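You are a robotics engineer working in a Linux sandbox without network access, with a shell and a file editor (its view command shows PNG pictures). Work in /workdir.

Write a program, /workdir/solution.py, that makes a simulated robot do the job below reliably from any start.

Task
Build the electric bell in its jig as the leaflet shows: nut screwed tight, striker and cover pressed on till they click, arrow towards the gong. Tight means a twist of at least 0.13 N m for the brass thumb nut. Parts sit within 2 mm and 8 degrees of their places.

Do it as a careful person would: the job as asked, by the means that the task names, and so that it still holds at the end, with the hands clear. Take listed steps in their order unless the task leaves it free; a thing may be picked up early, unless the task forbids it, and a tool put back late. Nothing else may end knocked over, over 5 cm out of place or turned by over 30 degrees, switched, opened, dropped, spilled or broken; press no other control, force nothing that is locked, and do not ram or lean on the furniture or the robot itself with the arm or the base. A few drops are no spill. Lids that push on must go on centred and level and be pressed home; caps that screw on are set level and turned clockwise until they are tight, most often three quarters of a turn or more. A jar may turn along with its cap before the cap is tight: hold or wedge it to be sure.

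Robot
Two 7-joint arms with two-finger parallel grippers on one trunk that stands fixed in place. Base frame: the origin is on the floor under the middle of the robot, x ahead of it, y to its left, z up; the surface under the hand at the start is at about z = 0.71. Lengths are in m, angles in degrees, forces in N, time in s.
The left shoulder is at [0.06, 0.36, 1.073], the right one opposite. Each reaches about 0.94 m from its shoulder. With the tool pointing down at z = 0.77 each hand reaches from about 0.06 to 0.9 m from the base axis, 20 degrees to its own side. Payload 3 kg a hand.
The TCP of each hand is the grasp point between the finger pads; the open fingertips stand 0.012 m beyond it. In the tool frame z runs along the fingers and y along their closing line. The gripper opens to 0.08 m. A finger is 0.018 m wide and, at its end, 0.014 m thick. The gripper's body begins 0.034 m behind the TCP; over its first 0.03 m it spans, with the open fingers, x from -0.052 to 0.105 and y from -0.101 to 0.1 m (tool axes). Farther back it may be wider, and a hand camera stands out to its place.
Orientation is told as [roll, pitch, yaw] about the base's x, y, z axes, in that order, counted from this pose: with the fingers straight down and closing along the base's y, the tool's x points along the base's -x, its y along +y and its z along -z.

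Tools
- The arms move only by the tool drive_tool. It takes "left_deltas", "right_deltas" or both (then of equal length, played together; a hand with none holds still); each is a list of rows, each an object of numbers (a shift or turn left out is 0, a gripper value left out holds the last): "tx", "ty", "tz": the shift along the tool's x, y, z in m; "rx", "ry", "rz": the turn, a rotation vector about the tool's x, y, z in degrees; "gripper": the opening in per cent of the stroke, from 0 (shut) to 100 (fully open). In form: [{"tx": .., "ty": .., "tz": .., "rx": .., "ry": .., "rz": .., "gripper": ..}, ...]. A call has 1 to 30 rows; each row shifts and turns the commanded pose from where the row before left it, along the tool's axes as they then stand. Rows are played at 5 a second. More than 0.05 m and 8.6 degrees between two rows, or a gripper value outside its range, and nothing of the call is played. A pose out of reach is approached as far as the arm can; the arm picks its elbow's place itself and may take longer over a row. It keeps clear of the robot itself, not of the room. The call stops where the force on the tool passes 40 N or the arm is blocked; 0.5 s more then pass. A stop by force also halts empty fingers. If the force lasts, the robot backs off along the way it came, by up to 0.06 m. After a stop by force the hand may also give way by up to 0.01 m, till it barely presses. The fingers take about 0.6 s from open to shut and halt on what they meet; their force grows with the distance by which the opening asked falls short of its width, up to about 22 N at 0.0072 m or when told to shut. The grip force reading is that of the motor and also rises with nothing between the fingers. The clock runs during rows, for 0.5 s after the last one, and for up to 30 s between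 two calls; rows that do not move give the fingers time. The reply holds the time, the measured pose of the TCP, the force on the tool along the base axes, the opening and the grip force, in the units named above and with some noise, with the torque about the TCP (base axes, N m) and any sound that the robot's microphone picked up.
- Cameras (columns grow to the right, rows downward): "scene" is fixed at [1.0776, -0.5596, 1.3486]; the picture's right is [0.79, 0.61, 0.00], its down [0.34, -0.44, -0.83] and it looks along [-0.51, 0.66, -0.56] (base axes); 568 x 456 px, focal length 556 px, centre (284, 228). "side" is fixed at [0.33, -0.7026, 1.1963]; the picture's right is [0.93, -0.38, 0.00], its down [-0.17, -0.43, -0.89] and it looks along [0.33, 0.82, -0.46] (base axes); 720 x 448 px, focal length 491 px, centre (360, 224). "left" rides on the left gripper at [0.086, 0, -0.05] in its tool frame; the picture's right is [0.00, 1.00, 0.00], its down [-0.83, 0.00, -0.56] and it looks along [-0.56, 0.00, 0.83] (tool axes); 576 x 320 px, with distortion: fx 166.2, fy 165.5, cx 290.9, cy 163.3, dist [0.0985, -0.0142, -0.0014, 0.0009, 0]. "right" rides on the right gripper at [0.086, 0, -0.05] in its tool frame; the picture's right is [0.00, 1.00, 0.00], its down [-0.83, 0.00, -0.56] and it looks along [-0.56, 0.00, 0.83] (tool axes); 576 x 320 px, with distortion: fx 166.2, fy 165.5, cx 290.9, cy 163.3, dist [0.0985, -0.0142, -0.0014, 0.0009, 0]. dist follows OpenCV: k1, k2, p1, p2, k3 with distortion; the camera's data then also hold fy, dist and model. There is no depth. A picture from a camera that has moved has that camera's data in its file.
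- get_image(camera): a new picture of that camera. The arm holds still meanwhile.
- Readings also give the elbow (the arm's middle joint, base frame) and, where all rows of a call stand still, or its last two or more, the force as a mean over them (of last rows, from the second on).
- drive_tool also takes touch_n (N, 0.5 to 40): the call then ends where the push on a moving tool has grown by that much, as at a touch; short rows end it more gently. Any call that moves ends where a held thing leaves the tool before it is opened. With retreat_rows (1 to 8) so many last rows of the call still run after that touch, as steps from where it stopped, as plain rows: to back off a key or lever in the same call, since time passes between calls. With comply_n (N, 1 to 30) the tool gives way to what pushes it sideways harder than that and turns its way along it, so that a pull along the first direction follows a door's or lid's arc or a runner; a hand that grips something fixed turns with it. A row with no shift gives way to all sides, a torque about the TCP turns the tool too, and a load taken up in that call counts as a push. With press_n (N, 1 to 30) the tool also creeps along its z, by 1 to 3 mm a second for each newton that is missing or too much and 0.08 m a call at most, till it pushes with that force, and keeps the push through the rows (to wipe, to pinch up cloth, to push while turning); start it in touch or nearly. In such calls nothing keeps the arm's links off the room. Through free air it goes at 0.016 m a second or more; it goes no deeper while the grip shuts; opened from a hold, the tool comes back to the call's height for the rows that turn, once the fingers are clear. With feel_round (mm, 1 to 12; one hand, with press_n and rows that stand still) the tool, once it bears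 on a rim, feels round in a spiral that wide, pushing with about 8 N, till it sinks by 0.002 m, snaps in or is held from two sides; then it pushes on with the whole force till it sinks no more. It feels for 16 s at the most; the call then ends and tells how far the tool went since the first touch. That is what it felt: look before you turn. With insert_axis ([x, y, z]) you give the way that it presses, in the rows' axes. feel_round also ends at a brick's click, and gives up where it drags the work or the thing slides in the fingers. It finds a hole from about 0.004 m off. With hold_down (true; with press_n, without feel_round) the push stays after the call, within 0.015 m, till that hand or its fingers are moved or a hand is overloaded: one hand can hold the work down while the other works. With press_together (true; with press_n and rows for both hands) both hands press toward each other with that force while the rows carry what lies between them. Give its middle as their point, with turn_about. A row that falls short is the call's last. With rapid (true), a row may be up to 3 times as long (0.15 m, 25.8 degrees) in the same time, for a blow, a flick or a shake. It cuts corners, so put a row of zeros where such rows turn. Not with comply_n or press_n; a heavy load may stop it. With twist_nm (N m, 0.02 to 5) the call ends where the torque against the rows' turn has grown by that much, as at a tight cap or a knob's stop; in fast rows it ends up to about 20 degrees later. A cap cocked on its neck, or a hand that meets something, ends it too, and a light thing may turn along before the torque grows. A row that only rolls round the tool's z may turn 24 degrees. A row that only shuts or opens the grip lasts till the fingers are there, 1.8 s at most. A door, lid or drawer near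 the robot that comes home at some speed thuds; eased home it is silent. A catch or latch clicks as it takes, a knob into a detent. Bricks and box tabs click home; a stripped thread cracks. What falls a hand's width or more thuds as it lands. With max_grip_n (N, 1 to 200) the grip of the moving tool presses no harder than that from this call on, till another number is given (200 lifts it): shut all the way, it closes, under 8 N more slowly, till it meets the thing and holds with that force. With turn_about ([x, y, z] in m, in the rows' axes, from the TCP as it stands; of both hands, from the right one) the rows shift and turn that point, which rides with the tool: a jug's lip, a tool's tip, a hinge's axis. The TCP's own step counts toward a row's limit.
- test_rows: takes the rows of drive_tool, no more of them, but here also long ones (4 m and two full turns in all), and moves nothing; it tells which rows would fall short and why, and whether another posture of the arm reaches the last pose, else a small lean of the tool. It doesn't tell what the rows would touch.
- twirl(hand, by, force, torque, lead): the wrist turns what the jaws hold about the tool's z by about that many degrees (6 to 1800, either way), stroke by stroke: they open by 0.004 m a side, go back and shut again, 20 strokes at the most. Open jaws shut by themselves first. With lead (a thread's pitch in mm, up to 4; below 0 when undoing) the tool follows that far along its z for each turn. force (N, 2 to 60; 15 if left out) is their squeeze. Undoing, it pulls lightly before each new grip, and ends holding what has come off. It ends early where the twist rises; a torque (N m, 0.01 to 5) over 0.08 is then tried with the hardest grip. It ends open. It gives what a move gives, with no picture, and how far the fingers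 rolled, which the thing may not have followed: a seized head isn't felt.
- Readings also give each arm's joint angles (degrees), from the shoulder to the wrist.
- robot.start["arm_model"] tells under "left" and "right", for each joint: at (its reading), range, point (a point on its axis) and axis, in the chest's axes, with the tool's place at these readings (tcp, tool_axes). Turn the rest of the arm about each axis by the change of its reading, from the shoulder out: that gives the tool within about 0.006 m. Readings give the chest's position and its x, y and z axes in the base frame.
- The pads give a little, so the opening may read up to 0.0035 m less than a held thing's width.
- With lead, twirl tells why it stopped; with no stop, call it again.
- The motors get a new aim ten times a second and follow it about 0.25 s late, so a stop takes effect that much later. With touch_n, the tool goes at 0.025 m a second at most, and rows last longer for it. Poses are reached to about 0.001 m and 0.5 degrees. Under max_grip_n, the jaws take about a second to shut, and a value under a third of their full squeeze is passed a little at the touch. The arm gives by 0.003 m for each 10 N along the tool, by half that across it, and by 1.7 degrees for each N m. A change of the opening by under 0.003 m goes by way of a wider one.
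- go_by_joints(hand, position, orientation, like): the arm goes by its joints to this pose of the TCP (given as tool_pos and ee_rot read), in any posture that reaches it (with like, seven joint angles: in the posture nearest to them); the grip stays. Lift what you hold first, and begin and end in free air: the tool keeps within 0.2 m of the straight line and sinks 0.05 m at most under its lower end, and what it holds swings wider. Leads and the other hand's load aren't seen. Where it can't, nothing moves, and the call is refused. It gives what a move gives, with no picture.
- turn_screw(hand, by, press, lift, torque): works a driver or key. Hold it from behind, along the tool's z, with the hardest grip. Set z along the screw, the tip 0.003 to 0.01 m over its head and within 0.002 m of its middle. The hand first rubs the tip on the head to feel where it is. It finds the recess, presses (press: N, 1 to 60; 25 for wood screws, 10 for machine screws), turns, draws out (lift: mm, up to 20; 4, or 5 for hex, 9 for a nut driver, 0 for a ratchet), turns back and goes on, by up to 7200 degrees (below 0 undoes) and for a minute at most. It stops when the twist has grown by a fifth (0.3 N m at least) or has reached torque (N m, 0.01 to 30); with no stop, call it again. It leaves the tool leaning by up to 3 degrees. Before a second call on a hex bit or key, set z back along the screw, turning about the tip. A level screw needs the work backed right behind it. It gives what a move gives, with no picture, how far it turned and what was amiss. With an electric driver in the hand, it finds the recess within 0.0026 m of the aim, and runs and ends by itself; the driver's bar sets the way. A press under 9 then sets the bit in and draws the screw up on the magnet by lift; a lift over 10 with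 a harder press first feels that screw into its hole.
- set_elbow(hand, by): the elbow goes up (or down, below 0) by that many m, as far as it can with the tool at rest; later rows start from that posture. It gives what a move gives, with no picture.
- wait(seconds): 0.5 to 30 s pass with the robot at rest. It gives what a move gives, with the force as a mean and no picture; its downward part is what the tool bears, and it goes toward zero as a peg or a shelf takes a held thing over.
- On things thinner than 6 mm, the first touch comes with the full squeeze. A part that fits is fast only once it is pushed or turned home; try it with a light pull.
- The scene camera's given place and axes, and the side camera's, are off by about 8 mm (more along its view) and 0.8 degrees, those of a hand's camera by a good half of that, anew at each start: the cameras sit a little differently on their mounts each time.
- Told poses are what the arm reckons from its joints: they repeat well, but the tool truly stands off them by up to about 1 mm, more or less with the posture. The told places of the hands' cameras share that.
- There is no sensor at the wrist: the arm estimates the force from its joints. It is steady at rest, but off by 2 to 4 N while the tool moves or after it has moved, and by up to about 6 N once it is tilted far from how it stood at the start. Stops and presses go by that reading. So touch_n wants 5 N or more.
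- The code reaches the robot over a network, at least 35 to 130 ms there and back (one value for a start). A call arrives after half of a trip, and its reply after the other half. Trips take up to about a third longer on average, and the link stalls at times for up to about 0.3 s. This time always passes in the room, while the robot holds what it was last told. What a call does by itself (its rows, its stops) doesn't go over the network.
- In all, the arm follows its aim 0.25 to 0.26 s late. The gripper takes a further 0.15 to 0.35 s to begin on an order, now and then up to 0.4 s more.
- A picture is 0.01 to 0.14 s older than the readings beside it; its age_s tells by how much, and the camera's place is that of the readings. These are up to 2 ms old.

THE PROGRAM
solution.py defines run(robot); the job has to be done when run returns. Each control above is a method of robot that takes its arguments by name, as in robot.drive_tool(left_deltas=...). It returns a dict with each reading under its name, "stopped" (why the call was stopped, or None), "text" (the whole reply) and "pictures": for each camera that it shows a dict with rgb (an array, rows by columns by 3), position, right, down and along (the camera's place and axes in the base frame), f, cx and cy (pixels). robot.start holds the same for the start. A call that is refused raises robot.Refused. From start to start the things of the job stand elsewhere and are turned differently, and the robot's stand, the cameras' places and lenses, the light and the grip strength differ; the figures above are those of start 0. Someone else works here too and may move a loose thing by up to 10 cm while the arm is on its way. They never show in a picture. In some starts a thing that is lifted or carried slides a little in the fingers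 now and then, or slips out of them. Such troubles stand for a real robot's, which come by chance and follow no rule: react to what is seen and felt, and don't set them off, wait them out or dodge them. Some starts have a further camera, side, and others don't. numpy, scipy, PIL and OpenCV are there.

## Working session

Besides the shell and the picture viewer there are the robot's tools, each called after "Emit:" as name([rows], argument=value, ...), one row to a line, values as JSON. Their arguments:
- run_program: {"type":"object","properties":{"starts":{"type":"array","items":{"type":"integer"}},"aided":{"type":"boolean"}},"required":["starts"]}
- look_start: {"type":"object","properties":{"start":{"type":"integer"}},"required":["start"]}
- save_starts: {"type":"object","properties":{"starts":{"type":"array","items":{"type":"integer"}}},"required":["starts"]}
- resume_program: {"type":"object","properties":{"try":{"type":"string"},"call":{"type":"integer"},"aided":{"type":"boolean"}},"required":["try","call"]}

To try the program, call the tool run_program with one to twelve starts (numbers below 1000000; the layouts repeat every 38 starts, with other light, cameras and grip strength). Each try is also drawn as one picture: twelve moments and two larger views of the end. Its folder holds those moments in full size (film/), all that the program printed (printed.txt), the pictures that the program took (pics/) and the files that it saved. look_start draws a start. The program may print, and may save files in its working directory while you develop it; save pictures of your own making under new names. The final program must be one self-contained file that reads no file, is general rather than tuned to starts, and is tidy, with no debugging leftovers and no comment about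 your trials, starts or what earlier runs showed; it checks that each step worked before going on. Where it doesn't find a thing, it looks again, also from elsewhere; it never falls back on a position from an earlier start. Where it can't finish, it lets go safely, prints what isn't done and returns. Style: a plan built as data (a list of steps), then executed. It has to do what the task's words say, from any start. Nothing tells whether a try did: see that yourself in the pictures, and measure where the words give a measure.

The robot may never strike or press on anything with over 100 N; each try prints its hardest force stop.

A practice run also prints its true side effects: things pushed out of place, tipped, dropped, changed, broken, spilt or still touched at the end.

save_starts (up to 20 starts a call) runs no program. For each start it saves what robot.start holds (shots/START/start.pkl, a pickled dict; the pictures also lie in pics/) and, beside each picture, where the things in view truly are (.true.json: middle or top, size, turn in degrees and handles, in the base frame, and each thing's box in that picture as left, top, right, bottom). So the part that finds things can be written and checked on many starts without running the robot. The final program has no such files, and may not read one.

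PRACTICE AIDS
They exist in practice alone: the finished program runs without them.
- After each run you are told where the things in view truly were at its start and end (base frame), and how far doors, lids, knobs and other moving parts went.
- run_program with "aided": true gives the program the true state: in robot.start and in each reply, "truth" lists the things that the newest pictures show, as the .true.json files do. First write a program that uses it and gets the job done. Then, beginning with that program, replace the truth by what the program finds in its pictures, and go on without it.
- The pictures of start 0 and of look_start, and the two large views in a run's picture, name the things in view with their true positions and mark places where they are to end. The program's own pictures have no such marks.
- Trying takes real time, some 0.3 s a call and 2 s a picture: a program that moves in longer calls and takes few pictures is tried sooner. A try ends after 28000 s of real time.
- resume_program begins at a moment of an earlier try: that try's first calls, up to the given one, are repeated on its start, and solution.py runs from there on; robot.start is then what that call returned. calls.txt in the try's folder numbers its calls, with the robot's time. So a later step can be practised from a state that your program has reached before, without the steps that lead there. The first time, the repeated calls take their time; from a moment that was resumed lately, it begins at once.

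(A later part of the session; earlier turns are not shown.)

```bash
cd /workdir && cat src/i_bench.py src/c_kin.py src/b_kit.py
```

```text
# ---------------------------------------------------------------- the bench: what lies where, and the hands that look at it

PARK = {'left': pose((250, 620, 1100), (0, 0, 40)) @ DOWN, 'right': pose((300, -620, 1100), (0, 0, -40)) @ DOWN}
OUTLOOKS = [pose((x, y, 1100)) @ DOWN for x, y in ((500, -50), (620, -200), (400, -200), (600, 50))]
# Each hand's round of views: the spot looked at, the heading, the lean and the distance.
TOUR = {'right': [((0, 0, 0), 180, 34, 170), ((0, 0, 0), 90, 25, 230), ((70, 120, 0), 90, 10, 210),
                  ((200, 10, 0), 90, 10, 220), ((200, 0, 0), 0, 25, 200)],
        'left': [((0, 0, 0), 0, 34, 170), ((0, 0, 0), 90, 25, 230), ((-70, 120, 0), 90, 10, 210),
                 ((-120, -20, 0), 90, 10, 220), ((-180, 0, 0), 180, 28, 220)]}
UNSEEN = [box('any', (-300, 350), (-150, 200), (0, 50))]               # where a thing that isn't found may be
JIG = Shape(LANDMARKS.solids[:4] + BASE[1:6], 1.5)


class Thing:
    """A loose thing: where it was last, and which hand's close views that rests on."""

    def __init__(self, name):
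        self.kind = KINDS[name]
        self.at, self.found, self.witness, self.views = None, False, None, []
        self.sought = self.seated = self.fast = self.built = False
        self.moves = self.presses = 0
        self.felt = np.inf                                # how far from its seat's height the fingertips found it

    def put(self, at, found=True):
        self.at, self.found, self.witness, self.views = at, found, None, []
        self.sought &= not found

    @property
    def middle(self):
        return carry(self.at, self.kind.middle)

    @property
    def solids(self):
        return [s.moved(self.at) for s in self.kind.solids] if self.found else []


class Bench:
    def __init__(self, robot):
        self.robot = robot
        self.hands = [Hand(robot, side) for side in ('right', 'left')]
        self.active = None
        self.things = [Thing(name) for name in ('cover', 'tape', 'gong', 'coil', 'coil', 'striker', 'nut', 'spacer', 'yoke')]
        self.leaflet = [Solid(s.material, np.vstack([carry(pose((-472, y, BENCH_Z)), s.corners) for y in (-25, 15)])) for s in LEAFLET]
        self.shunned = []
        self.chance = np.random.default_rng(0)

    @property
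    def loose(self):
        return [thing for thing in self.things if thing.kind.name in PINCHES and not (thing.seated or thing is self.active.thing)]

    def solids(self, *without):
        return [s for thing in self.things if thing not in without for s in thing.solids]

    def clutter(self, *without, wary=False):
        unseen = UNSEEN if wary and not all(thing.found for thing in self.loose) else []
        return Clutter(self.leaflet[:1] + unseen + self.solids(*without), self.leaflet[1:], self.shunned)

    def clues(self, views, *without):
        solids = self.leaflet + self.solids(*without)
        return [Clues(view, solids) for view in views]

    def park(self, hand):
        hand.follow(inv(hand.jig) @ READY, self.clutter())
        hand.swing_to(PARK[hand.side])

    def use(self, hand):
        """Make way for a hand by parking the other."""
        if self.active is not hand:
            self.park(self.active)
            self.active = hand
            hand.swing_to(READY)

    def look_at(self, hand, spot, wishes, costs):
        """A view of a spot from the cheapest (heading, lean, distance) that the hand can get to, or None."""
        self.use(hand)
        clutter = self.clutter(wary=True)
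        tools = np.array([hand.facing(spot, *wish) for wish in wishes])
        joints, room = hand.postures(tools, clutter)
        costs = costs + np.abs(joints - hand.joints).max(1) / 150 + np.maximum(25 - room, 0) / 15
        costs[(room < 6) | (clutter.hand_room(tools, 80, 8) < 7)] = np.inf
        for k in np.argsort(costs)[:12]:
            if np.isfinite(costs[k]) and hand.route(tools[k], clutter, 80) is not None:
                hand.travel(tools[k], clutter, 80)
                return hand.look()
        return None

    def tour(self, hand, vary=0):
        """Views of one hand's half of the bench; with vary, from other places each time."""
        changes, views = np.mgrid[-40:41:20, -10:31:10, -30:31:30].reshape(3, -1).T, []
        for spot, *wish in TOUR[hand.side]:
            spot, wish = spot + vary * self.chance.uniform(-50, 50, 3) * (1, 1, 0), wish + vary * self.chance.uniform(-60, 60) * EX
            views.append(self.look_at(hand, spot, wish + changes, norm(changes / (20, 8, 30))))
        return [view for view in views if view is not None]

    def inspect(self, thing, hand):
        """Close views of a thing from two sides; of a lying one, on to its ends."""
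        wishes = np.array([(heading, lean, distance) for heading in range(0, 360, 20)
                           for lean, distance in ((34, 160), (20, 175), (48, 165), (30, 210), (56, 185))])
        spot, views = thing.middle, []
        eyes = np.array([(hand.facing(spot, *wish) @ hand.mount)[:3, 3] for wish in wishes])
        others, points = self.leaflet + BOARD + BASE + self.solids(thing), carry(thing.at, thing.kind.feet[:40])
        costs = np.abs(wishes[:, 1] - 34) / 30 + (wishes[:, 2] - 160) / 30 + [4 * hidden(others, points, eye).mean() for eye in eyes]
        if abs(thing.at[2, 2]) < 0.5:
            costs -= 3 * np.abs(unit(eyes - spot) @ thing.at[:3, 2])
        for _ in range(2):
            view = self.look_at(hand, spot, wishes, costs)
            if view is not None:
                views.append(view)
                costs = costs + np.maximum(50 - angle(eyes - spot, view.eye - spot), 0) / 10
        return views

    def survey(self, hand, vary):
        """A hand's round of views, from which it learns just where the jig is and how its camera sits."""
        views = self.tour(hand, vary)
        if len(views) < 3:
            raise Setback('the %s hand cannot get round the jig' % hand.side)
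        mount = find_pads(views, hand.mount)
        guesses = [hand.jig] + [find_jig(view, mount)[1] for view in views[:2]]
        share, jig, mount = max((calibrate(views, guess, mount) for guess in guesses), key=itemgetter(0))
        log('calibrated', hand.side, share)  #dev
        if share < 0.35:
            raise Setback('the jig does not show clearly')
        hand.jig, hand.mount = jig, mount
        for view in views:
            view.put(inv(jig) @ view.told, mount)
        return views

    def start(self, vary):
        """Find the jig, learn how each camera sits, and find everything; with vary, from other places than before."""
        right, left = self.hands
        score, jig = max((find_jig(View(self.robot.start['pictures'][h.side], tool_pose(self.robot.start, h.side), 80), h.mount)
                          for h in self.hands), key=itemgetter(0))
        log('jig', score, jig[:3, 3])  #dev
        if self.active is None:
            left.swing_to(PARK['left'])
            self.active = right
        for outlook in OUTLOOKS:
            if score < 0.35:
                self.use(right)
                right.swing_to(outlook)
                score, jig = find_jig(right.look(), right.mount)
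        if score < 0.35:
            raise Setback('the jig was not found')
        views, left.jig = [], jig
        for hand in self.hands:
            hand.jig = jig
            views += self.survey(hand, vary)
            jig = hand.jig
        at, share = find_leaflet(views)
        if share > 0.3:
            self.leaflet = [s.moved(at) for s in LEAFLET]
        self.find(self.things, views, self.things, 0.25)

    def find(self, things, views, wanted, bar):
        """Look for things in some views. A wanted one that shows where it was needs only a fair match, and is lost without it.
        Elsewhere it has to pass the bar. Any other thing stays as it was unless it shows clearly, and not too far off."""
        known = [thing.found and thing not in wanted for thing in things]
        for thing in things:
            thing.found = False
        clues = self.clues(views)
        for thing, stays in zip(things, known):
            kind, solids = thing.kind, self.solids()
            heights = GROUND if kind.name == 'tape' else stamp(GROUND.copy(), self.leaflet[:1] + solids)
            score, at, seen = locate(kind, clues, heights, self.leaflet + BOARD + PILLAR + solids, thing.at, thing in wanted, self.chance)
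            log('  find', kind.name, 'q%.2f seen %d' % (score / max(seen, 1), seen), None if at is None else carry(at, kind.middle).round(1), 'tilt %d' % (-1 if at is None else angle(at[:3, 2], EZ)), 'was', None if thing.at is None else thing.middle.round(1), stays)  #dev
            if thing not in wanted:
                least = 0.6 * seen + 2000
            elif thing.at is not None and norm(carry(at, kind.middle) - thing.middle) < 15:
                least = 0.12 * seen + 300
            else:
                least = bar * seen + 1200
            thing.found = stays
            if score > least:
                thing.put(max(at @ kind.twins, key=lambda at: round(at[2, 2], 3)))
            for clue in clues if thing.found and thing is not things[-1] else ():
                clue.add(thing.solids)

    def review(self, views, *wanted, bar=0.6):
        """Bring the places of the loose things up to date from some views."""
        others = [thing for thing in self.loose if thing not in wanted and thing.at is not None]
        clues, doubted = self.clues(views, *self.loose), []
        for thing in others:
            if thing.found and thing.kind.gone(thing.at, clues):
                log('  gone', thing.kind.name, thing.middle)  #dev
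                thing.put(thing.at, False)
            total, seen = thing.kind.rate(thing.at[None], clues) if thing.found else (-np.inf, 0)
            if total < 0.1 * seen - 300:
                doubted.append(thing)
        del clues
        if wanted or doubted:
            self.find([thing for thing in self.things if thing in wanted or thing in doubted], views, wanted, bar)

    def study(self, thing, hand):
        """Take a close look at a thing; the hand can then go for it, unless it has moved out of the middle of the views."""
        spot, views = thing.middle, self.inspect(thing, hand)
        if views:
            self.review(views, thing)
        if thing.found and norm(thing.middle - spot) < 30:
            thing.witness, thing.views = hand, views

    def nearest(self, thing):
        """The hands, the one on a thing's side first."""
        return sorted(self.hands, key=lambda hand: 0 if thing.at is None else -hand.chain.sense * thing.middle[0])

    def seek(self, thing):
        """Look for a lost thing: round where it was last, then all over the bench."""
        thing.sought, views = True, []
        if thing.at is not None:
            self.study(thing, self.nearest(thing)[0])
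        for hand, bar in zip(self.nearest(thing), (0.8, 0.1)):
            if not thing.found:
                views += self.tour(hand, vary=1)
                self.review(views, thing, bar=bar)
        if not thing.found:
            raise Setback('the %s was not found' % thing.kind.name)

    def jig_shift(self, views):
        """Where the jig truly is in some close views."""
        return refine(JIG, np.eye(4), views, (3, 2, 1.5, 1.5), (1, 1, 1, 0.2, 0.2, 0.3), self.solids())[0]
# ---------------------------------------------------------------- arm kinematics

DOWN = pose(turn=(0, 180, 0))


def tool_pose(reading, side):
    turn = Rotation.from_euler('xyz', reading[side + '_ee_rot'], degrees=True).as_matrix()
    return pose(1000 * np.array(reading[side + '_tool_pos']), turn) @ DOWN


class Chain:
    """One arm's joints, for whole stacks of postures at once."""

    def __init__(self, start, side):
        model = start['arm_model'][side]
        chest = pose(1000 * np.array(start['chest position']), np.array(start['chest axes']).T)
        self.zero = np.array(model['at'])
        self.low, self.high = np.array(model['range']).T
        self.points = carry(chest, 1000 * np.array(model['point']))
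        self.axes = unit(np.array(model['axis']) @ chest[:3, :3].T)
        self.tool = tool_pose(start, side)
        self.sense = np.sign(self.axes[6] @ self.tool[:3, 2])          # the arms are mirror images

    def forward(self, joints):
        """Tool poses, joint places and joint axes."""
        count = len(joints)
        turn, shift = np.tile(np.eye(3), (count, 1, 1)), np.zeros((count, 3))
        points, axes = [], []
        for point, axis, change in zip(self.points, self.axes, (joints - self.zero).T):
            points.append(turn @ point + shift)
            axes.append(turn @ axis)
            turn = turn @ Rotation.from_rotvec(change[:, None] * axis, degrees=True).as_matrix()
            shift = points[-1] - turn @ point
        frames = np.tile(np.eye(4), (count, 1, 1))
        frames[:, :3, :3], frames[:, :3, 3] = turn, shift
        return frames @ self.tool, np.stack(points, 1), np.stack(axes, 1)

    def solve(self, goals, seeds=None, wrist=None, rounds=24):
        """Elbow-up postures for tool poses, and their room to the joint limits (below 0: out of reach).

        They are sought from some seeds, or else with the last joint within half a turn of a given angle."""
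        if seeds is None:
            ahead = goals[:, :3, 3] - 150 * goals[:, :3, 2] - self.points[0]
            joints = np.tile([0., 25, 0, 110, 0, 45, 0], (len(goals), 1))
            joints[:, 0] = np.degrees(np.arctan2(ahead[:, 1], ahead[:, 0])) * self.sense
            tools, _, axes = self.forward(joints)
            twist = Rotation.from_matrix(goals[:, :3, :3] @ tools[:, :3, :3].transpose(0, 2, 1)).as_quat()
            roll = 2 * np.degrees(np.arctan2((twist[:, :3] * axes[:, 6]).sum(1), twist[:, 3]))
            middle = (self.low[6] + self.high[6]) / 2 if wrist is None else wrist
            joints[:, 6] = (roll - middle + 180) % 360 - 180 + middle
        else:
            joints = np.array(seeds, float)
        for turn in range(rounds):
            tools, points, axes = self.forward(joints)
            twist = Rotation.from_matrix(goals[:, :3, :3] @ tools[:, :3, :3].transpose(0, 2, 1)).as_rotvec()
            miss = np.c_[(goals - tools)[:, :3, 3] / 300, twist]
            rates = np.concatenate([np.cross(axes, tools[:, None, :3, 3] - points) / 300, axes], 2)
            wish = np.zeros_like(joints)
            if turn < rounds - 5:
                wish[:, 2] = -0.3 * joints[:, 2]
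                wish += np.maximum(self.low + 25 - joints, 0) - np.maximum(joints - self.high + 25, 0)
            wish = np.radians(wish)[:, :, None]
            square = rates.transpose(0, 2, 1) @ rates + 1e-3 * np.eye(6)
            step = wish + rates @ np.linalg.solve(square, miss[:, :, None] - rates.transpose(0, 2, 1) @ wish)
            step = np.degrees(step[:, :, 0])
            joints = joints + step / np.maximum(1, np.abs(step).max(1, keepdims=True) / 20)
            joints = np.clip(joints, self.low, self.high)
        room = np.minimum(joints - self.low, self.high - joints)
        room[:, 3] = np.minimum(joints[:, 3] - 30, room[:, 3])
        return joints, np.where(norm(miss) < 0.005, room.min(1), -1)
# ---------------------------------------------------------------- the kit, the bench and the hand
# The jig's frame has its origin under the middle of the bell's base, on top of the board;
# x runs towards the gong, y away from the robot. A part's frame lies parallel to it once the part is built in.

BENCH_Z = -15
STUD_X, YOKE_X, PILLAR_X, COVER_X = 36, -29.3, -56.3, -39.3
TIP = 11.85


def rounded(a, b, r):
    return [(i * (a - r + r * np.cos(t)), j * (b - r + r * np.sin(t)))
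            for i in (1, -1) for j in (1, -1) for t in np.radians([0, 22.5, 45, 67.5, 90])]


def dot(material, radius, z, at=(0, 0)):
    return lathe(material, [(radius, z), (radius, z + (0.06 if z else -0.06))], at, 16)


def rim(material, outer, inner, zs):
    """A rectangular frame, as four mitred bars."""
    (a, b), (c, d) = outer, inner
    return (mirrored(prism(material, [(-a, b), (a, b), (c, d), (-c, d)], zs))
            + [prism(material, [(s * a, -b), (s * a, b), (s * c, d), (s * c, -d)], zs) for s in (1, -1)])


BENCH = [box('wood', (-700, 480), (-135, 700), (BENCH_Z - 30, BENCH_Z))]
BOARD = [box('board', (-250, 250), (-100, 100), (BENCH_Z, 0))]
FITTINGS = (rim('white', (83.8, 48.8), (76.7, 41.6), (0, 6.6))
            + [box('white', (-45, 45), (-95, -81), (0, 0.1)), box('white', (-209, -193), (-1.3, 41.9), (0, 12.7))]
            + [lathe('steel', [(3, 0), (3, 2), (1.5, 4)], at, 8) for at in ((-203, -52), (-136, -52), (224, -52), (224, 45))])
PILLAR = [box('black', (PILLAR_X - 5.7, PILLAR_X + 5.7), (-15.7, 15.7), (8, 38))]
BASE = ([box('black', (-75, 75), (-40, 40), (0, 8)),
         lathe('steel', [(3.7, 8), (3.7, 26)], (STUD_X, 0), 12), lathe('steel', [(2.5, 26), (2.5, 37.5)], (STUD_X, 0), 12)]
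        + PILLAR + mirrored(lathe('steel', [(1.8, 38), (1.8, 44.5)], (PILLAR_X, 9), 12))
        + mirrored(lathe('brass', [(3.5, 8), (3.5, 11)], (66.2, 31.1), 12))
        + mirrored(box('black', (YOKE_X - 8.4, YOKE_X + 8.4), (10, 25.5), (8, 14))))
FURNITURE = [box('card', (-97, 97), (-120, 120), (0, 142)).moved(pose((-383, 268, BENCH_Z), (0, 0, 4))),
             box('machine', (-270, 300), (250, 700), (BENCH_Z, 80)),
             box('machine', (-340, 300), (335, 700), (BENCH_Z, 245)),
             box('machine', (-700, -300), (345, 700), (BENCH_Z, 480)),
             box('machine', (-340, 300), (520, 700), (BENCH_Z, 480))]
LEAFLET = [box('plate', (-210, 210), (-96, 96.5), (0, 1.7)),
           Solid('card', [(x, y, z) for x in (-210, 210) for y, z in ((-96, 3), (-93, 2), (46, 265), (49, 263))]),
           Solid('card', [(x, y, z) for x in (-127, 127) for y, z in ((-92, 2), (95, 2), (15, 200))])]
LANDMARKS = Shape(rim('print', (83.8, 48.8), (76.9, 41.55), (6.5, 6.6)) + [box('board', (-250, 250), (-100, 100), (-0.1, 0))], 3)

YOKE = ([box('steel', (-5.8, 5.8), (-22.85, 22.85), (0, 7.8))]
        + mirrored(Solid('iron', [(i * r, 15 + j * r, z) for i in (1, -1) for j in (1, -1)
                                  for r, z in ((3.5, 7.8), (3.5, 27), (2.3, 29))])))
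FLANGE = [(i * x, j * y) for i in (1, -1) for j in (1, -1) for x, y in ((12.4, 2), (12.1, 6), (9.8, 9.8), (5.9, 11.9))]
COIL = [prism('flange', FLANGE, (0, 1)), prism('flange', FLANGE, (18, 19)), lathe('copper', [(9.3, 1), (9.3, 18)]),
        box('label', (-12, 12), (-5.6, 5.6), (19, 19.04)),
        box('hole', (-3.65, 3.65), (-3.65, 3.65), (19.04, 19.1)), box('hole', (-3.65, 3.65), (-3.65, 3.65), (-0.06, 0))]
SPACER = [lathe('white', [(8.9, 0), (8.9, 18)]), dot('bore', 4.2, 0), dot('bore', 4.2, 18)]
GONG = [lathe('mirror', [(28.9, 0), (28.9, 5), (27.4, 12.7)], sides=36),
        lathe('chrome', [(27.3, 12.7), (25.3, 14.4), (17, 15.9), (10, 16.7), (5, 17)], sides=36), dot('hole', 4, 17)]
NUT = [lathe('brass', [(10, 0), (10, 11.3), (7.6, 13.8)]), dot('hole', 3.1, 0)]
STRIKER = ([box('brass', (-5.9, 5.9), (-15.9, 15.9), (0, 11.6)), box('steel', (5.9, 15.4), (-7, 7), (1.9, 2.3)),
            box('steel', (15.4, 39.2), (-21, 21), (2, 3.4)), box('steel', (39.2, 71), (-0.6, 0.6), (2.6, 3.8)),
            lathe('brass', [(3.2 * np.cos(t), 3.2 * np.sin(t) - 7.6) for t in np.radians([-72, -36, 0, 36, 72])], (70.9, 0), 12)]
           + mirrored(dot('hole', 2.35, 11.6, (0, 9))) + mirrored(dot('hole', 2.35, 0, (0, 9))))
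COVER = [box('red', (-28.9, 28.9), (-34.5, 34.5), (0, 46.9)), box('print', (-21.1, 5.2), (-6.7, 6.7), (46.9, 46.96)),
         prism('print', [(11.9, 8.5), (11.9, -8.5), (24.5, 0)], (46.9, 46.96)), box('slot', (28.9, 28.96), (-3.6, 3.6), (0, 36.8))]
TAPE = [prism('tape', [(r * np.cos(t), r * np.sin(t)) for r in (38, 46) for t in np.radians([a, a + 15])], (0, 8))
        for a in range(0, 360, 15)]

PALM = [Solid('hand', [(i * x, j * y, z) for i in (1, -1) for j in (1, -1)
                       for x, y, z in ((15, 92, -34), (20, 101, -45), (24, 101, -110), (32, 30, -75), (32, 30, -110))]),
        box('hand', (-52, -30), (-16, 16), (-84, -41)),
        Solid('hand', [(x, y, z) for y in (-17, 17) for x, z in ((86, -41), (109, -64), (87, -86), (65, -58), (28, -95))]),
        lathe('hand', [(46, -95), (46, -160)], sides=12), box('hand', (-34, 34), (-97, 97), (-148, -105))]
FINGER = [box('hand', (-9, 9), (0, 14.5), (-6.5, TIP)),
          Solid('hand', [(i * x, y, z) for i in (1, -1) for x, y, z in ((9, 9, -6.5), (9, 17, -6.5), (11, 10, -34), (11, 27, -34))])]
PADS = Shape(mirrored(box('pad', (-9.4, 9.4), (40.4, 49.1), (-5.8, 8.5))))
```

```bash
cd /workdir && cat src/a_geo.py src/d_view.py
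```

```text
from collections import namedtuple
from functools import lru_cache
from operator import itemgetter

import cv2
import numpy as np
from scipy.spatial import ConvexHull
from scipy.spatial.transform import Rotation

EX, EY, EZ = np.eye(3)


# ---------------------------------------------------------------- poses (4 x 4 matrices, mm and degrees)

def pose(at=(0, 0, 0), turn=(0, 0, 0)):
    """A pose from a place and either a rotation vector or a rotation matrix."""
    turn = np.asarray(turn, float)
    out = np.eye(4)
    out[:3, :3] = turn if turn.ndim == 2 else cv2.Rodrigues(np.radians(turn))[0]
    out[:3, 3] = at
    return out


def spin(degrees):
    return pose(turn=(0, 0, degrees))


def inv(p):
    return pose(-p[:3, :3].T @ p[:3, 3], p[:3, :3].T)


def carry(p, points):
    """Points moved by a pose, or by each of a stack of poses."""
    points = np.asarray(points, float)
    if p.ndim == 2:
        return points @ p[:3, :3].T + p[:3, 3]
    return points @ p[:, :3, :3].transpose(0, 2, 1) + p[:, None, :3, 3]


def shifted(p, by):
    return pose(by) @ p


def nudged(p, step, about):
    """A pose after a small shift and turn (six numbers) about a point."""
    return pose(about + step[:3], step[3:]) @ shifted(p, -about)


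def rotvec(p):
    return Rotation.from_matrix(p[:3, :3]).as_rotvec(degrees=True)


def norm(v):
    return np.linalg.norm(v, axis=-1)


def unit(v):
    v = np.asarray(v, float)
    return v / np.maximum(norm(v), 1e-9)[..., None]


def angle(a, b):
    return np.degrees(np.arccos(np.clip(unit(a) @ unit(b), -1, 1)))


def apart(a, b):
    """Distance and angle between two poses."""
    return norm(a[:3, 3] - b[:3, 3]), norm(rotvec(inv(a) @ b))


def sphere(count):
    """Directions spread evenly all round."""
    k = np.arange(count) + 0.5
    z, turn = 1 - 2 * k / count, np.pi * (1 + 5 ** 0.5) * k
    return np.c_[np.sqrt(1 - z * z) * np.cos(turn), np.sqrt(1 - z * z) * np.sin(turn), z]


def stack(places, turns):
    """Poses from places and rotation vectors."""
    out = np.tile(np.eye(4), (len(places), 1, 1))
    out[:, :3, :3], out[:, :3, 3] = Rotation.from_rotvec(turns, degrees=True).as_matrix(), places
    return out


def swing(a, b):
    """The least turn that takes direction a to direction b."""
    axis = np.cross(a, b)
    if norm(axis) < 1e-6:
        axis = np.cross(a, [0.6, 0.8, 0.01])
    return pose(turn=unit(axis) * angle(a, b))


# ---------------------------------------------------------------- shapes made of convex solids

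STANDS_OUT = {'print': 1, 'plate': 1, 'hole': -1, 'pad': -1}      # always lighter, or darker, than their surround


class Solid:
    """The convex hull of some corners, of one material."""

    def __init__(self, material, corners):
        self.material = material
        self.corners = np.asarray(corners, float)
        self.hull = ConvexHull(self.corners)
        self.planes = np.unique(self.hull.equations.round(5), axis=0)
        self.middle = self.corners.mean(0)
        self.radius = norm(self.corners - self.middle).max()

    def moved(self, p):
        return Solid(self.material, carry(p, self.corners))

    def gap(self, points):
        """How far the points lie outside (a lower bound), below 0 inside."""
        return (points @ self.planes[:, :3].T + self.planes[:, 3]).max(-1)

    def distance(self, points):
        """The same, but nearly true beside edges and corners too."""
        ways = np.vstack([self.planes[:, :3], sphere(100)])
        return (points @ ways.T - (self.corners @ ways.T).max(0)).max(-1)

    def blocks(self, points, eye):
        """Which of the points this solid hides from the eye."""
        here = points @ self.planes[:, :3].T + self.planes[:, 3] + 0.02
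        there = self.planes[:, :3] @ eye + self.planes[:, 3] + 0.02
        with np.errstate(divide='ignore', invalid='ignore'):
            cross = here / (here - there)
        enter = np.where(here > 0, np.where(there < 0, cross, 2), 0).max(1)
        leave = np.where((there > 0) & (here <= 0), cross, 1).min(1)
        return enter < leave

    def reach(self, eye, rays):
        """How many lengths of each ray it is from the eye to this solid; infinite where the ray misses it."""
        out, to = np.full(len(rays), np.inf, np.float32), self.middle - eye
        near = np.flatnonzero(to @ to - (rays @ to.astype(np.float32)) ** 2 < self.radius ** 2)
        rates = self.planes[:, :3].astype(np.float32) @ rays[near].T + np.float32(1e-9)
        cross = -(self.planes[:, :3] @ eye + self.planes[:, 3]).astype(np.float32)[:, None] / rates
        enter, leave = np.where(rates < 0, cross, 0).max(0), np.where(rates > 0, cross, np.inf).min(0)
        out[near] = np.where((0 < enter) & (enter < leave), enter, np.inf)
        return out


def box(material, xs, ys, zs):
    return Solid(material, [(x, y, z) for x in xs for y in ys for z in zs])


def lathe(material, profile, at=(0, 0), sides=24):
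    """A round solid about a vertical axis, from (radius, height) pairs."""
    turns = np.arange(sides) * 2 * np.pi / sides
    return Solid(material, [(at[0] + r * np.cos(t), at[1] + r * np.sin(t), z) for r, z in profile for t in turns])


def prism(material, outline, zs):
    return Solid(material, [(x, y, z) for x, y in outline for z in zs])


def mirrored(solid):
    """A solid and its mirror image in y."""
    return [solid, Solid(solid.material, solid.corners * (1, -1, 1))]


def skin(solids, spacing):
    """Points spread evenly over the outside of some solids, with their normals and materials."""
    chance = np.random.default_rng(0)
    points, normals, materials = [], [], []
    for solid in solids:
        faces = solid.corners[solid.hull.simplices]
        areas = norm(np.cross(faces[:, 1] - faces[:, 0], faces[:, 2] - faces[:, 0])) / 2
        count = max(4, round(areas.sum() / spacing ** 2))
        picks = np.searchsorted(np.cumsum(areas), (np.arange(count) + 0.5) / count * areas.sum())
        points.append((faces[picks] * chance.dirichlet((1, 1, 1), count)[:, :, None]).sum(1))
        normals.append(solid.hull.equations[picks, :3])
        materials += [solid.material] * count
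    points, normals = np.vstack(points), np.vstack(normals)
    outside = np.min([s.gap(points + 0.01 * normals) for s in solids], 0) > 0
    return points[outside], normals[outside], np.array(materials)[outside]


def hidden(solids, points, eye):
    out = np.zeros(len(points), bool)
    rays = unit(points - eye)
    for solid in solids:
        to = solid.middle - eye
        near = ~out & (to @ to - (rays @ to) ** 2 < solid.radius ** 2)
        if near.any():
            out[near] = solid.blocks(points[near], eye)
    return out


class Shape:
    """Solids, with points spread along their edges."""

    def __init__(self, solids, spacing=1.2):
        self.solids = solids
        rows = []
        for solid in solids:
            hull = solid.hull
            thick = -solid.gap(solid.middle) > 0.1
            for face, others in enumerate(hull.neighbors):
                for k, other in enumerate(others):
                    first, second = hull.equations[[face, other], :3]
                    if other < face or first @ second > 0.9999:
                        continue
                    a, b = solid.corners[np.delete(hull.simplices[face], k)]
                    count = max(1, round(norm(b - a) / spacing))
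                    rest = np.r_[(b - a) / count, first, second, thick and first @ second < 0.78,
                                 STANDS_OUT.get(solid.material, 0)]
                    rows += [np.r_[a + (b - a) * (i + 0.5) / count, rest] for i in range(count)]
        rows = np.array(rows)
        rows = rows[np.min([s.gap(rows[:, :3]) for s in solids], 0) > -0.02]
        self.points, self.steps, self.first, self.second = np.split(rows[:, :12], 4, axis=1)
        self.sharp, self.sign = rows[:, 12] > 0, rows[:, 13]
        self.corners = np.vstack([s.corners for s in solids])
        self.middle = (self.corners.min(0) + self.corners.max(0)) / 2
        self.radius = norm(self.corners - self.middle).max()

    def edges(self, eye):
        """Numbers of the edge points that show from an eye, and which of these are outline rather than crease."""
        to = eye - self.points
        a, b = (to * self.first).sum(1) > 0, (to * self.second).sum(1) > 0
        ids = np.flatnonzero((a != b) | (a & b & self.sharp))
        ids = ids[~hidden(self.solids, self.points[ids], eye)]
        return ids, (a != b)[ids]
# ---------------------------------------------------------------- pictures, and fitting shapes to their edges

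FINE = 64                                              # slopes of brightness are kept in such fractions of a level


def sample(image, pixels, method=cv2.INTER_LINEAR):
    pixels = pixels.astype(np.float32)
    return cv2.remap(image, pixels[..., 0], pixels[..., 1], method, borderMode=cv2.BORDER_REPLICATE)


def camera_pose(picture):
    axes = Rotation.from_matrix(np.c_[picture['right'], picture['down'], picture['along']])
    return pose(1000 * np.array(picture['position']), axes.as_matrix())


class View:
    """A hand camera's picture; 'told' is the tool's pose in the robot's frame."""

    def __init__(self, picture, told, opening):
        self.rgb, self.told, self.opening = picture['rgb'], told, opening
        self.size = np.array(self.rgb.shape[1::-1])
        self.focal = np.array([picture['f'], picture.get('fy', picture['f'])])
        self.centre = np.array([picture['cx'], picture['cy']]) - 0.25
        self.lens = np.array(picture.get('dist', np.zeros(5)), float)
        smooth = cv2.GaussianBlur(self.rgb.astype(np.float32), (0, 0), 0.6)
        self.slopes = [cv2.Sobel(smooth, cv2.CV_32F, 1 - k, k, scale=FINE / 8).round().astype(np.int16) for k in (0, 1)]
        self.hand = [PALM[0].moved(pose((0, 0, -11)))] + [s for f in FINGER for s in mirrored(f.moved(pose((0, opening / 2, 0))))]
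        self.put(np.eye(4), inv(told) @ camera_pose(picture))

    def put(self, tool, mount):
        """Say where the tool was in the frame that things are fitted in, and the camera on the tool."""
        self.tool, self.mount = tool, mount
        self.eye, self.back = (tool @ mount)[:3, 3], inv(tool @ mount)

    def project(self, points):
        return np.stack(self.pixels(*np.moveaxis(points @ self.back[:3, :3].T + self.back[:3, 3], -1, 0)), -1)

    def pixels(self, x, y, depth):
        """Columns and rows of points given in the camera's frame."""
        depth = np.maximum(depth, 1)
        x, y = x / depth, y / depth
        square = np.minimum(x * x + y * y, 5)
        k1, k2, p1, p2, fx, fy, cx, cy = np.r_[self.lens[:4], self.focal, self.centre].tolist()
        bend = 1 + square * (k1 + square * k2) + 2 * p1 * y + 2 * p2 * x
        return (x * bend + p2 * square) * fx + cx, (y * bend + p1 * square) * fy + cy

    def rays(self):
        """The direction that each pixel looks in."""
        wanted = np.mgrid[:self.size[1], :self.size[0]].reshape(2, -1)[::-1].astype(np.float32)
        flat = np.zeros_like(wanted)
        for _ in range(7):
            flat += (wanted - self.pixels(*flat, np.float32(1))) * np.float32(0.8 / self.focal[0])
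        return unit(np.c_[flat.T, np.ones(flat.shape[1])] @ self.back[:3, :3]).astype(np.float32)

    def shows(self, points, others=()):
        """Which points are in the picture and behind neither the hand nor other solids."""
        pixels, to_tool = self.project(points), inv(self.tool)
        ok = (pixels > 3).all(1) & (pixels < self.size - 4).all(1) & (carry(self.back, points)[:, 2] > 15)
        ok[ok] = ~hidden(self.hand, carry(to_tool, points[ok]), self.mount[:3, 3])
        ok[ok] = ~hidden(others, points[ok], self.eye)
        return ok

    def match(self, points, steps, outward, reach):
        """Look across model edges for the picture's edges.

        'outward' points to the darker side where that is known, else it is 0. Gives each edge's
        offset in pixels, how that changes as the point moves, its contrast and its length."""
        pixels = self.project(points)
        rates = np.stack([self.project(points + 0.01 * axis) - pixels for axis in np.eye(3)], 2) / 0.01
        along = (rates @ steps[:, :, None])[:, :, 0]
        across = unit(along[:, ::-1] * (-1, 1))
        pull = (across[:, None] @ rates)[:, 0]
        darker = np.sign((pull * outward).sum(1))[:, None]
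        offsets = np.arange(-reach - 0.5, reach + 0.6, 0.5)
        probes = pixels[:, None] + offsets[:, None] * across[:, None]
        slope = sum(sample(self.slopes[k], probes, cv2.INTER_CUBIC) * across[:, k, None, None] for k in (0, 1)) / FINE
        strength = np.where(darker == 0, norm(slope) / 3 ** 0.5, np.maximum(-darker * slope.mean(2), 0))
        inner = strength[:, 1:-1]
        peaks = inner * (inner >= strength[:, :-2]) * (inner > strength[:, 2:])
        best, rows = (peaks * np.exp(-0.8 * (offsets[1:-1] / reach) ** 2)).argmax(1), np.arange(len(points))
        before, top, after = (strength[rows, best + k] for k in range(3))
        fine = np.clip(0.5 * (before - after) / np.minimum(before - 2 * top + after, -1e-6), -1, 1)
        return -(offsets[best + 1] + 0.5 * fine), pull, peaks[rows, best], norm(along)


def edge_terms(view, shape, at, reach, about, others=(), keep=None):
    """Normal equations for moving a shape onto its edges in one view, and the edge length found and expected."""
    ids, outline = shape.edges(carry(inv(at), view.eye))
    points = carry(at, shape.points[ids])
    ok = view.shows(points, others) if keep is None else keep[ids]
    if ok.sum() < 3:
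        return np.zeros((6, 6)), np.zeros(6), 0, 0
    ids, outline, points = ids[ok], outline[ok], points[ok]
    outward = (shape.first[ids] + shape.second[ids]) * (shape.sign[ids] * outline)[:, None]
    offset, pull, contrast, length = view.match(points, shape.steps[ids] @ at[:3, :3].T, outward @ at[:3, :3].T, reach)
    trust = np.clip((contrast - 0.8) / 6, 0, 1) / (1 + (offset / max(reach / 3, 0.45)) ** 2)
    weight = trust * np.minimum(length, 2) / 0.8
    rows = np.c_[pull, np.radians(np.cross(points - about, pull))]
    return rows.T @ (rows * weight[:, None]), rows.T @ (weight * offset), trust @ length, length.sum()


def refine(shape, at, views, reaches, doubt, others=(), home=None, axes=np.eye(3)):
    """Fit a shape's pose to its edges, doubting the home pose by so much along and about some axes.

    Gives the pose and the share of its edges that were found."""
    start, axes = at if home is None else home, np.kron(np.eye(2), axes)
    prior = axes @ np.diag(1 / np.square(doubt)) @ axes.T
    for reach in reaches:
        about = carry(at, shape.middle)
        square, slope, found, expected = (sum(t) for t in zip(*(edge_terms(v, shape, at, reach, about, others) for v in views)))
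        moved = np.r_[about - carry(start, shape.middle), rotvec(at @ inv(start))]
        at = nudged(at, -np.linalg.solve(square + prior + np.diag([0.3] * 3 + [0.03] * 3), slope + prior @ moved), about)
    return at, found / max(expected, 20)


def twist_in(frame, about):
    """Matrix that turns a small shift and turn about a frame's origin, in its axes, into one about a point outside."""
    turn, lever = frame[:3, :3], np.radians(about - frame[:3, 3])
    return np.block([[turn, np.cross(turn.T, lever).T], [np.zeros((3, 3)), turn]])


def find_pads(views, mount):
    """Where the camera sits on the tool, roughly, from the dark pads of the open fingers."""
    view = views[0]
    view.put(np.eye(4), mount)
    ids, outline = PADS.edges(view.eye)
    ids = ids[outline & PAD_EDGES[ids]]
    points = PADS.points[ids]
    outward = view.project(points + 0.1 * (PADS.first[ids] + PADS.second[ids])) - view.project(points)
    along = unit(view.project(points + 0.1 * PADS.steps[ids]) - view.project(points))
    outward = unit(outward - along * (outward * along).sum(1, keepdims=True))
    shifts = np.mgrid[-13.5:14:0.9, -13.5:14:0.9, -13.5:14:0.9].reshape(3, -1).T
    slopes = np.stack([np.median([v.slopes[k].mean(2, np.float32) for v in views], 0) / FINE for k in (0, 1)], 2)
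    rises = [np.clip((sample(slopes, view.project(points - some[:, None])) * outward).sum(2), -5, 5).sum(1)
             for some in np.array_split(shifts, 30)]
    return shifted(mount, shifts[np.concatenate(rises).argmax()])


PAD_EDGES = (np.abs(PADS.points[:, 1]) > 42) | (PADS.points[:, 2] < -2)
PLAY = np.diag([0.3 ** 2] * 3 + [0.06 ** 2] * 3)       # how far a told pose may be off, mm and degrees squared


def calibrate(views, jig, mount):
    """Fit the jig's pose in one arm's told frame, and its camera's pose on the tool, to the jig's edges and the pads.

    Gives the share of the edges that were found, and the two poses."""
    first = mount
    for reach in (8, 6, 4, 3, 2, 1.5, 1.5):
        square = np.diag([1e-3] * 3 + [30, 30, 1e-2] + [1e-2] * 3 + [2] * 3)
        slope = square @ np.r_[0, 0, 0, rotvec(jig @ spin(90)) @ jig[:3, :3] * (1, 1, 0), (inv(first) @ mount)[:3, 3], rotvec(inv(first) @ mount)]
        found = expected = 0
        for view in views:
            view.put(np.eye(4), mount)
            terms = edge_terms(view, PADS, np.eye(4), min(reach, 2), view.eye, keep=PAD_EDGES)
            rows = np.c_[np.zeros((6, 6)), -twist_in(mount, view.eye)]
            square += rows.T @ terms[0] @ rows / len(views)
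            slope += rows.T @ terms[1] / len(views)
            view.put(inv(jig) @ view.told, mount)
            terms = edge_terms(view, LANDMARKS, np.eye(4), reach, view.eye, PILLAR)
            slack = np.linalg.inv(np.eye(6) + terms[0] @ PLAY)
            rows = np.c_[twist_in(np.eye(4), view.eye), -twist_in(view.tool @ mount, view.eye)]
            square += rows.T @ slack @ terms[0] @ rows
            slope += rows.T @ slack @ terms[1]
            found, expected = found + terms[2], expected + terms[3]
        step = -np.linalg.solve(square, slope)
        jig, mount = jig @ pose(step[:3], step[3:6]), mount @ pose(step[6:9], step[9:])
    return found / max(expected, 1), jig, mount


def find_jig(view, mount):
    """How well the white frame round the black base matches in a view, and the jig's rough pose in the robot's frame."""
    view.put(view.told, mount)
    x, y = np.meshgrid(np.arange(200., 900, 2), np.arange(-450., 400, 2))
    grey = np.sqrt(sample(view.rgb, view.project(np.stack([x, y, np.full_like(x, 732)], -1))).astype(np.float32).min(2))
    u, v = np.meshgrid(np.arange(-110., 111, 2), np.arange(-110., 111, 2))
    best = 0, np.eye(4)
    for turn in range(-120, -59, 3):
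        local = np.abs(carry(spin(-turn), np.stack([u, v, 0 * u], -1)))
        outside = np.maximum(local[..., 0] - 80, local[..., 1] - 45)
        pattern = np.select([outside < -4, outside < 4, outside < 14], [-0.25, 1, -0.2], 0).astype(np.float32)
        scores = cv2.matchTemplate(grey, cv2.GaussianBlur(pattern, (0, 0), 1), cv2.TM_CCOEFF_NORMED)
        _, score, _, (column, row) = cv2.minMaxLoc(scores)
        if score > best[0]:
            best = score, pose((x[0, column + 55], y[row + 55, 0], 725), (0, 0, turn))
    return best
```

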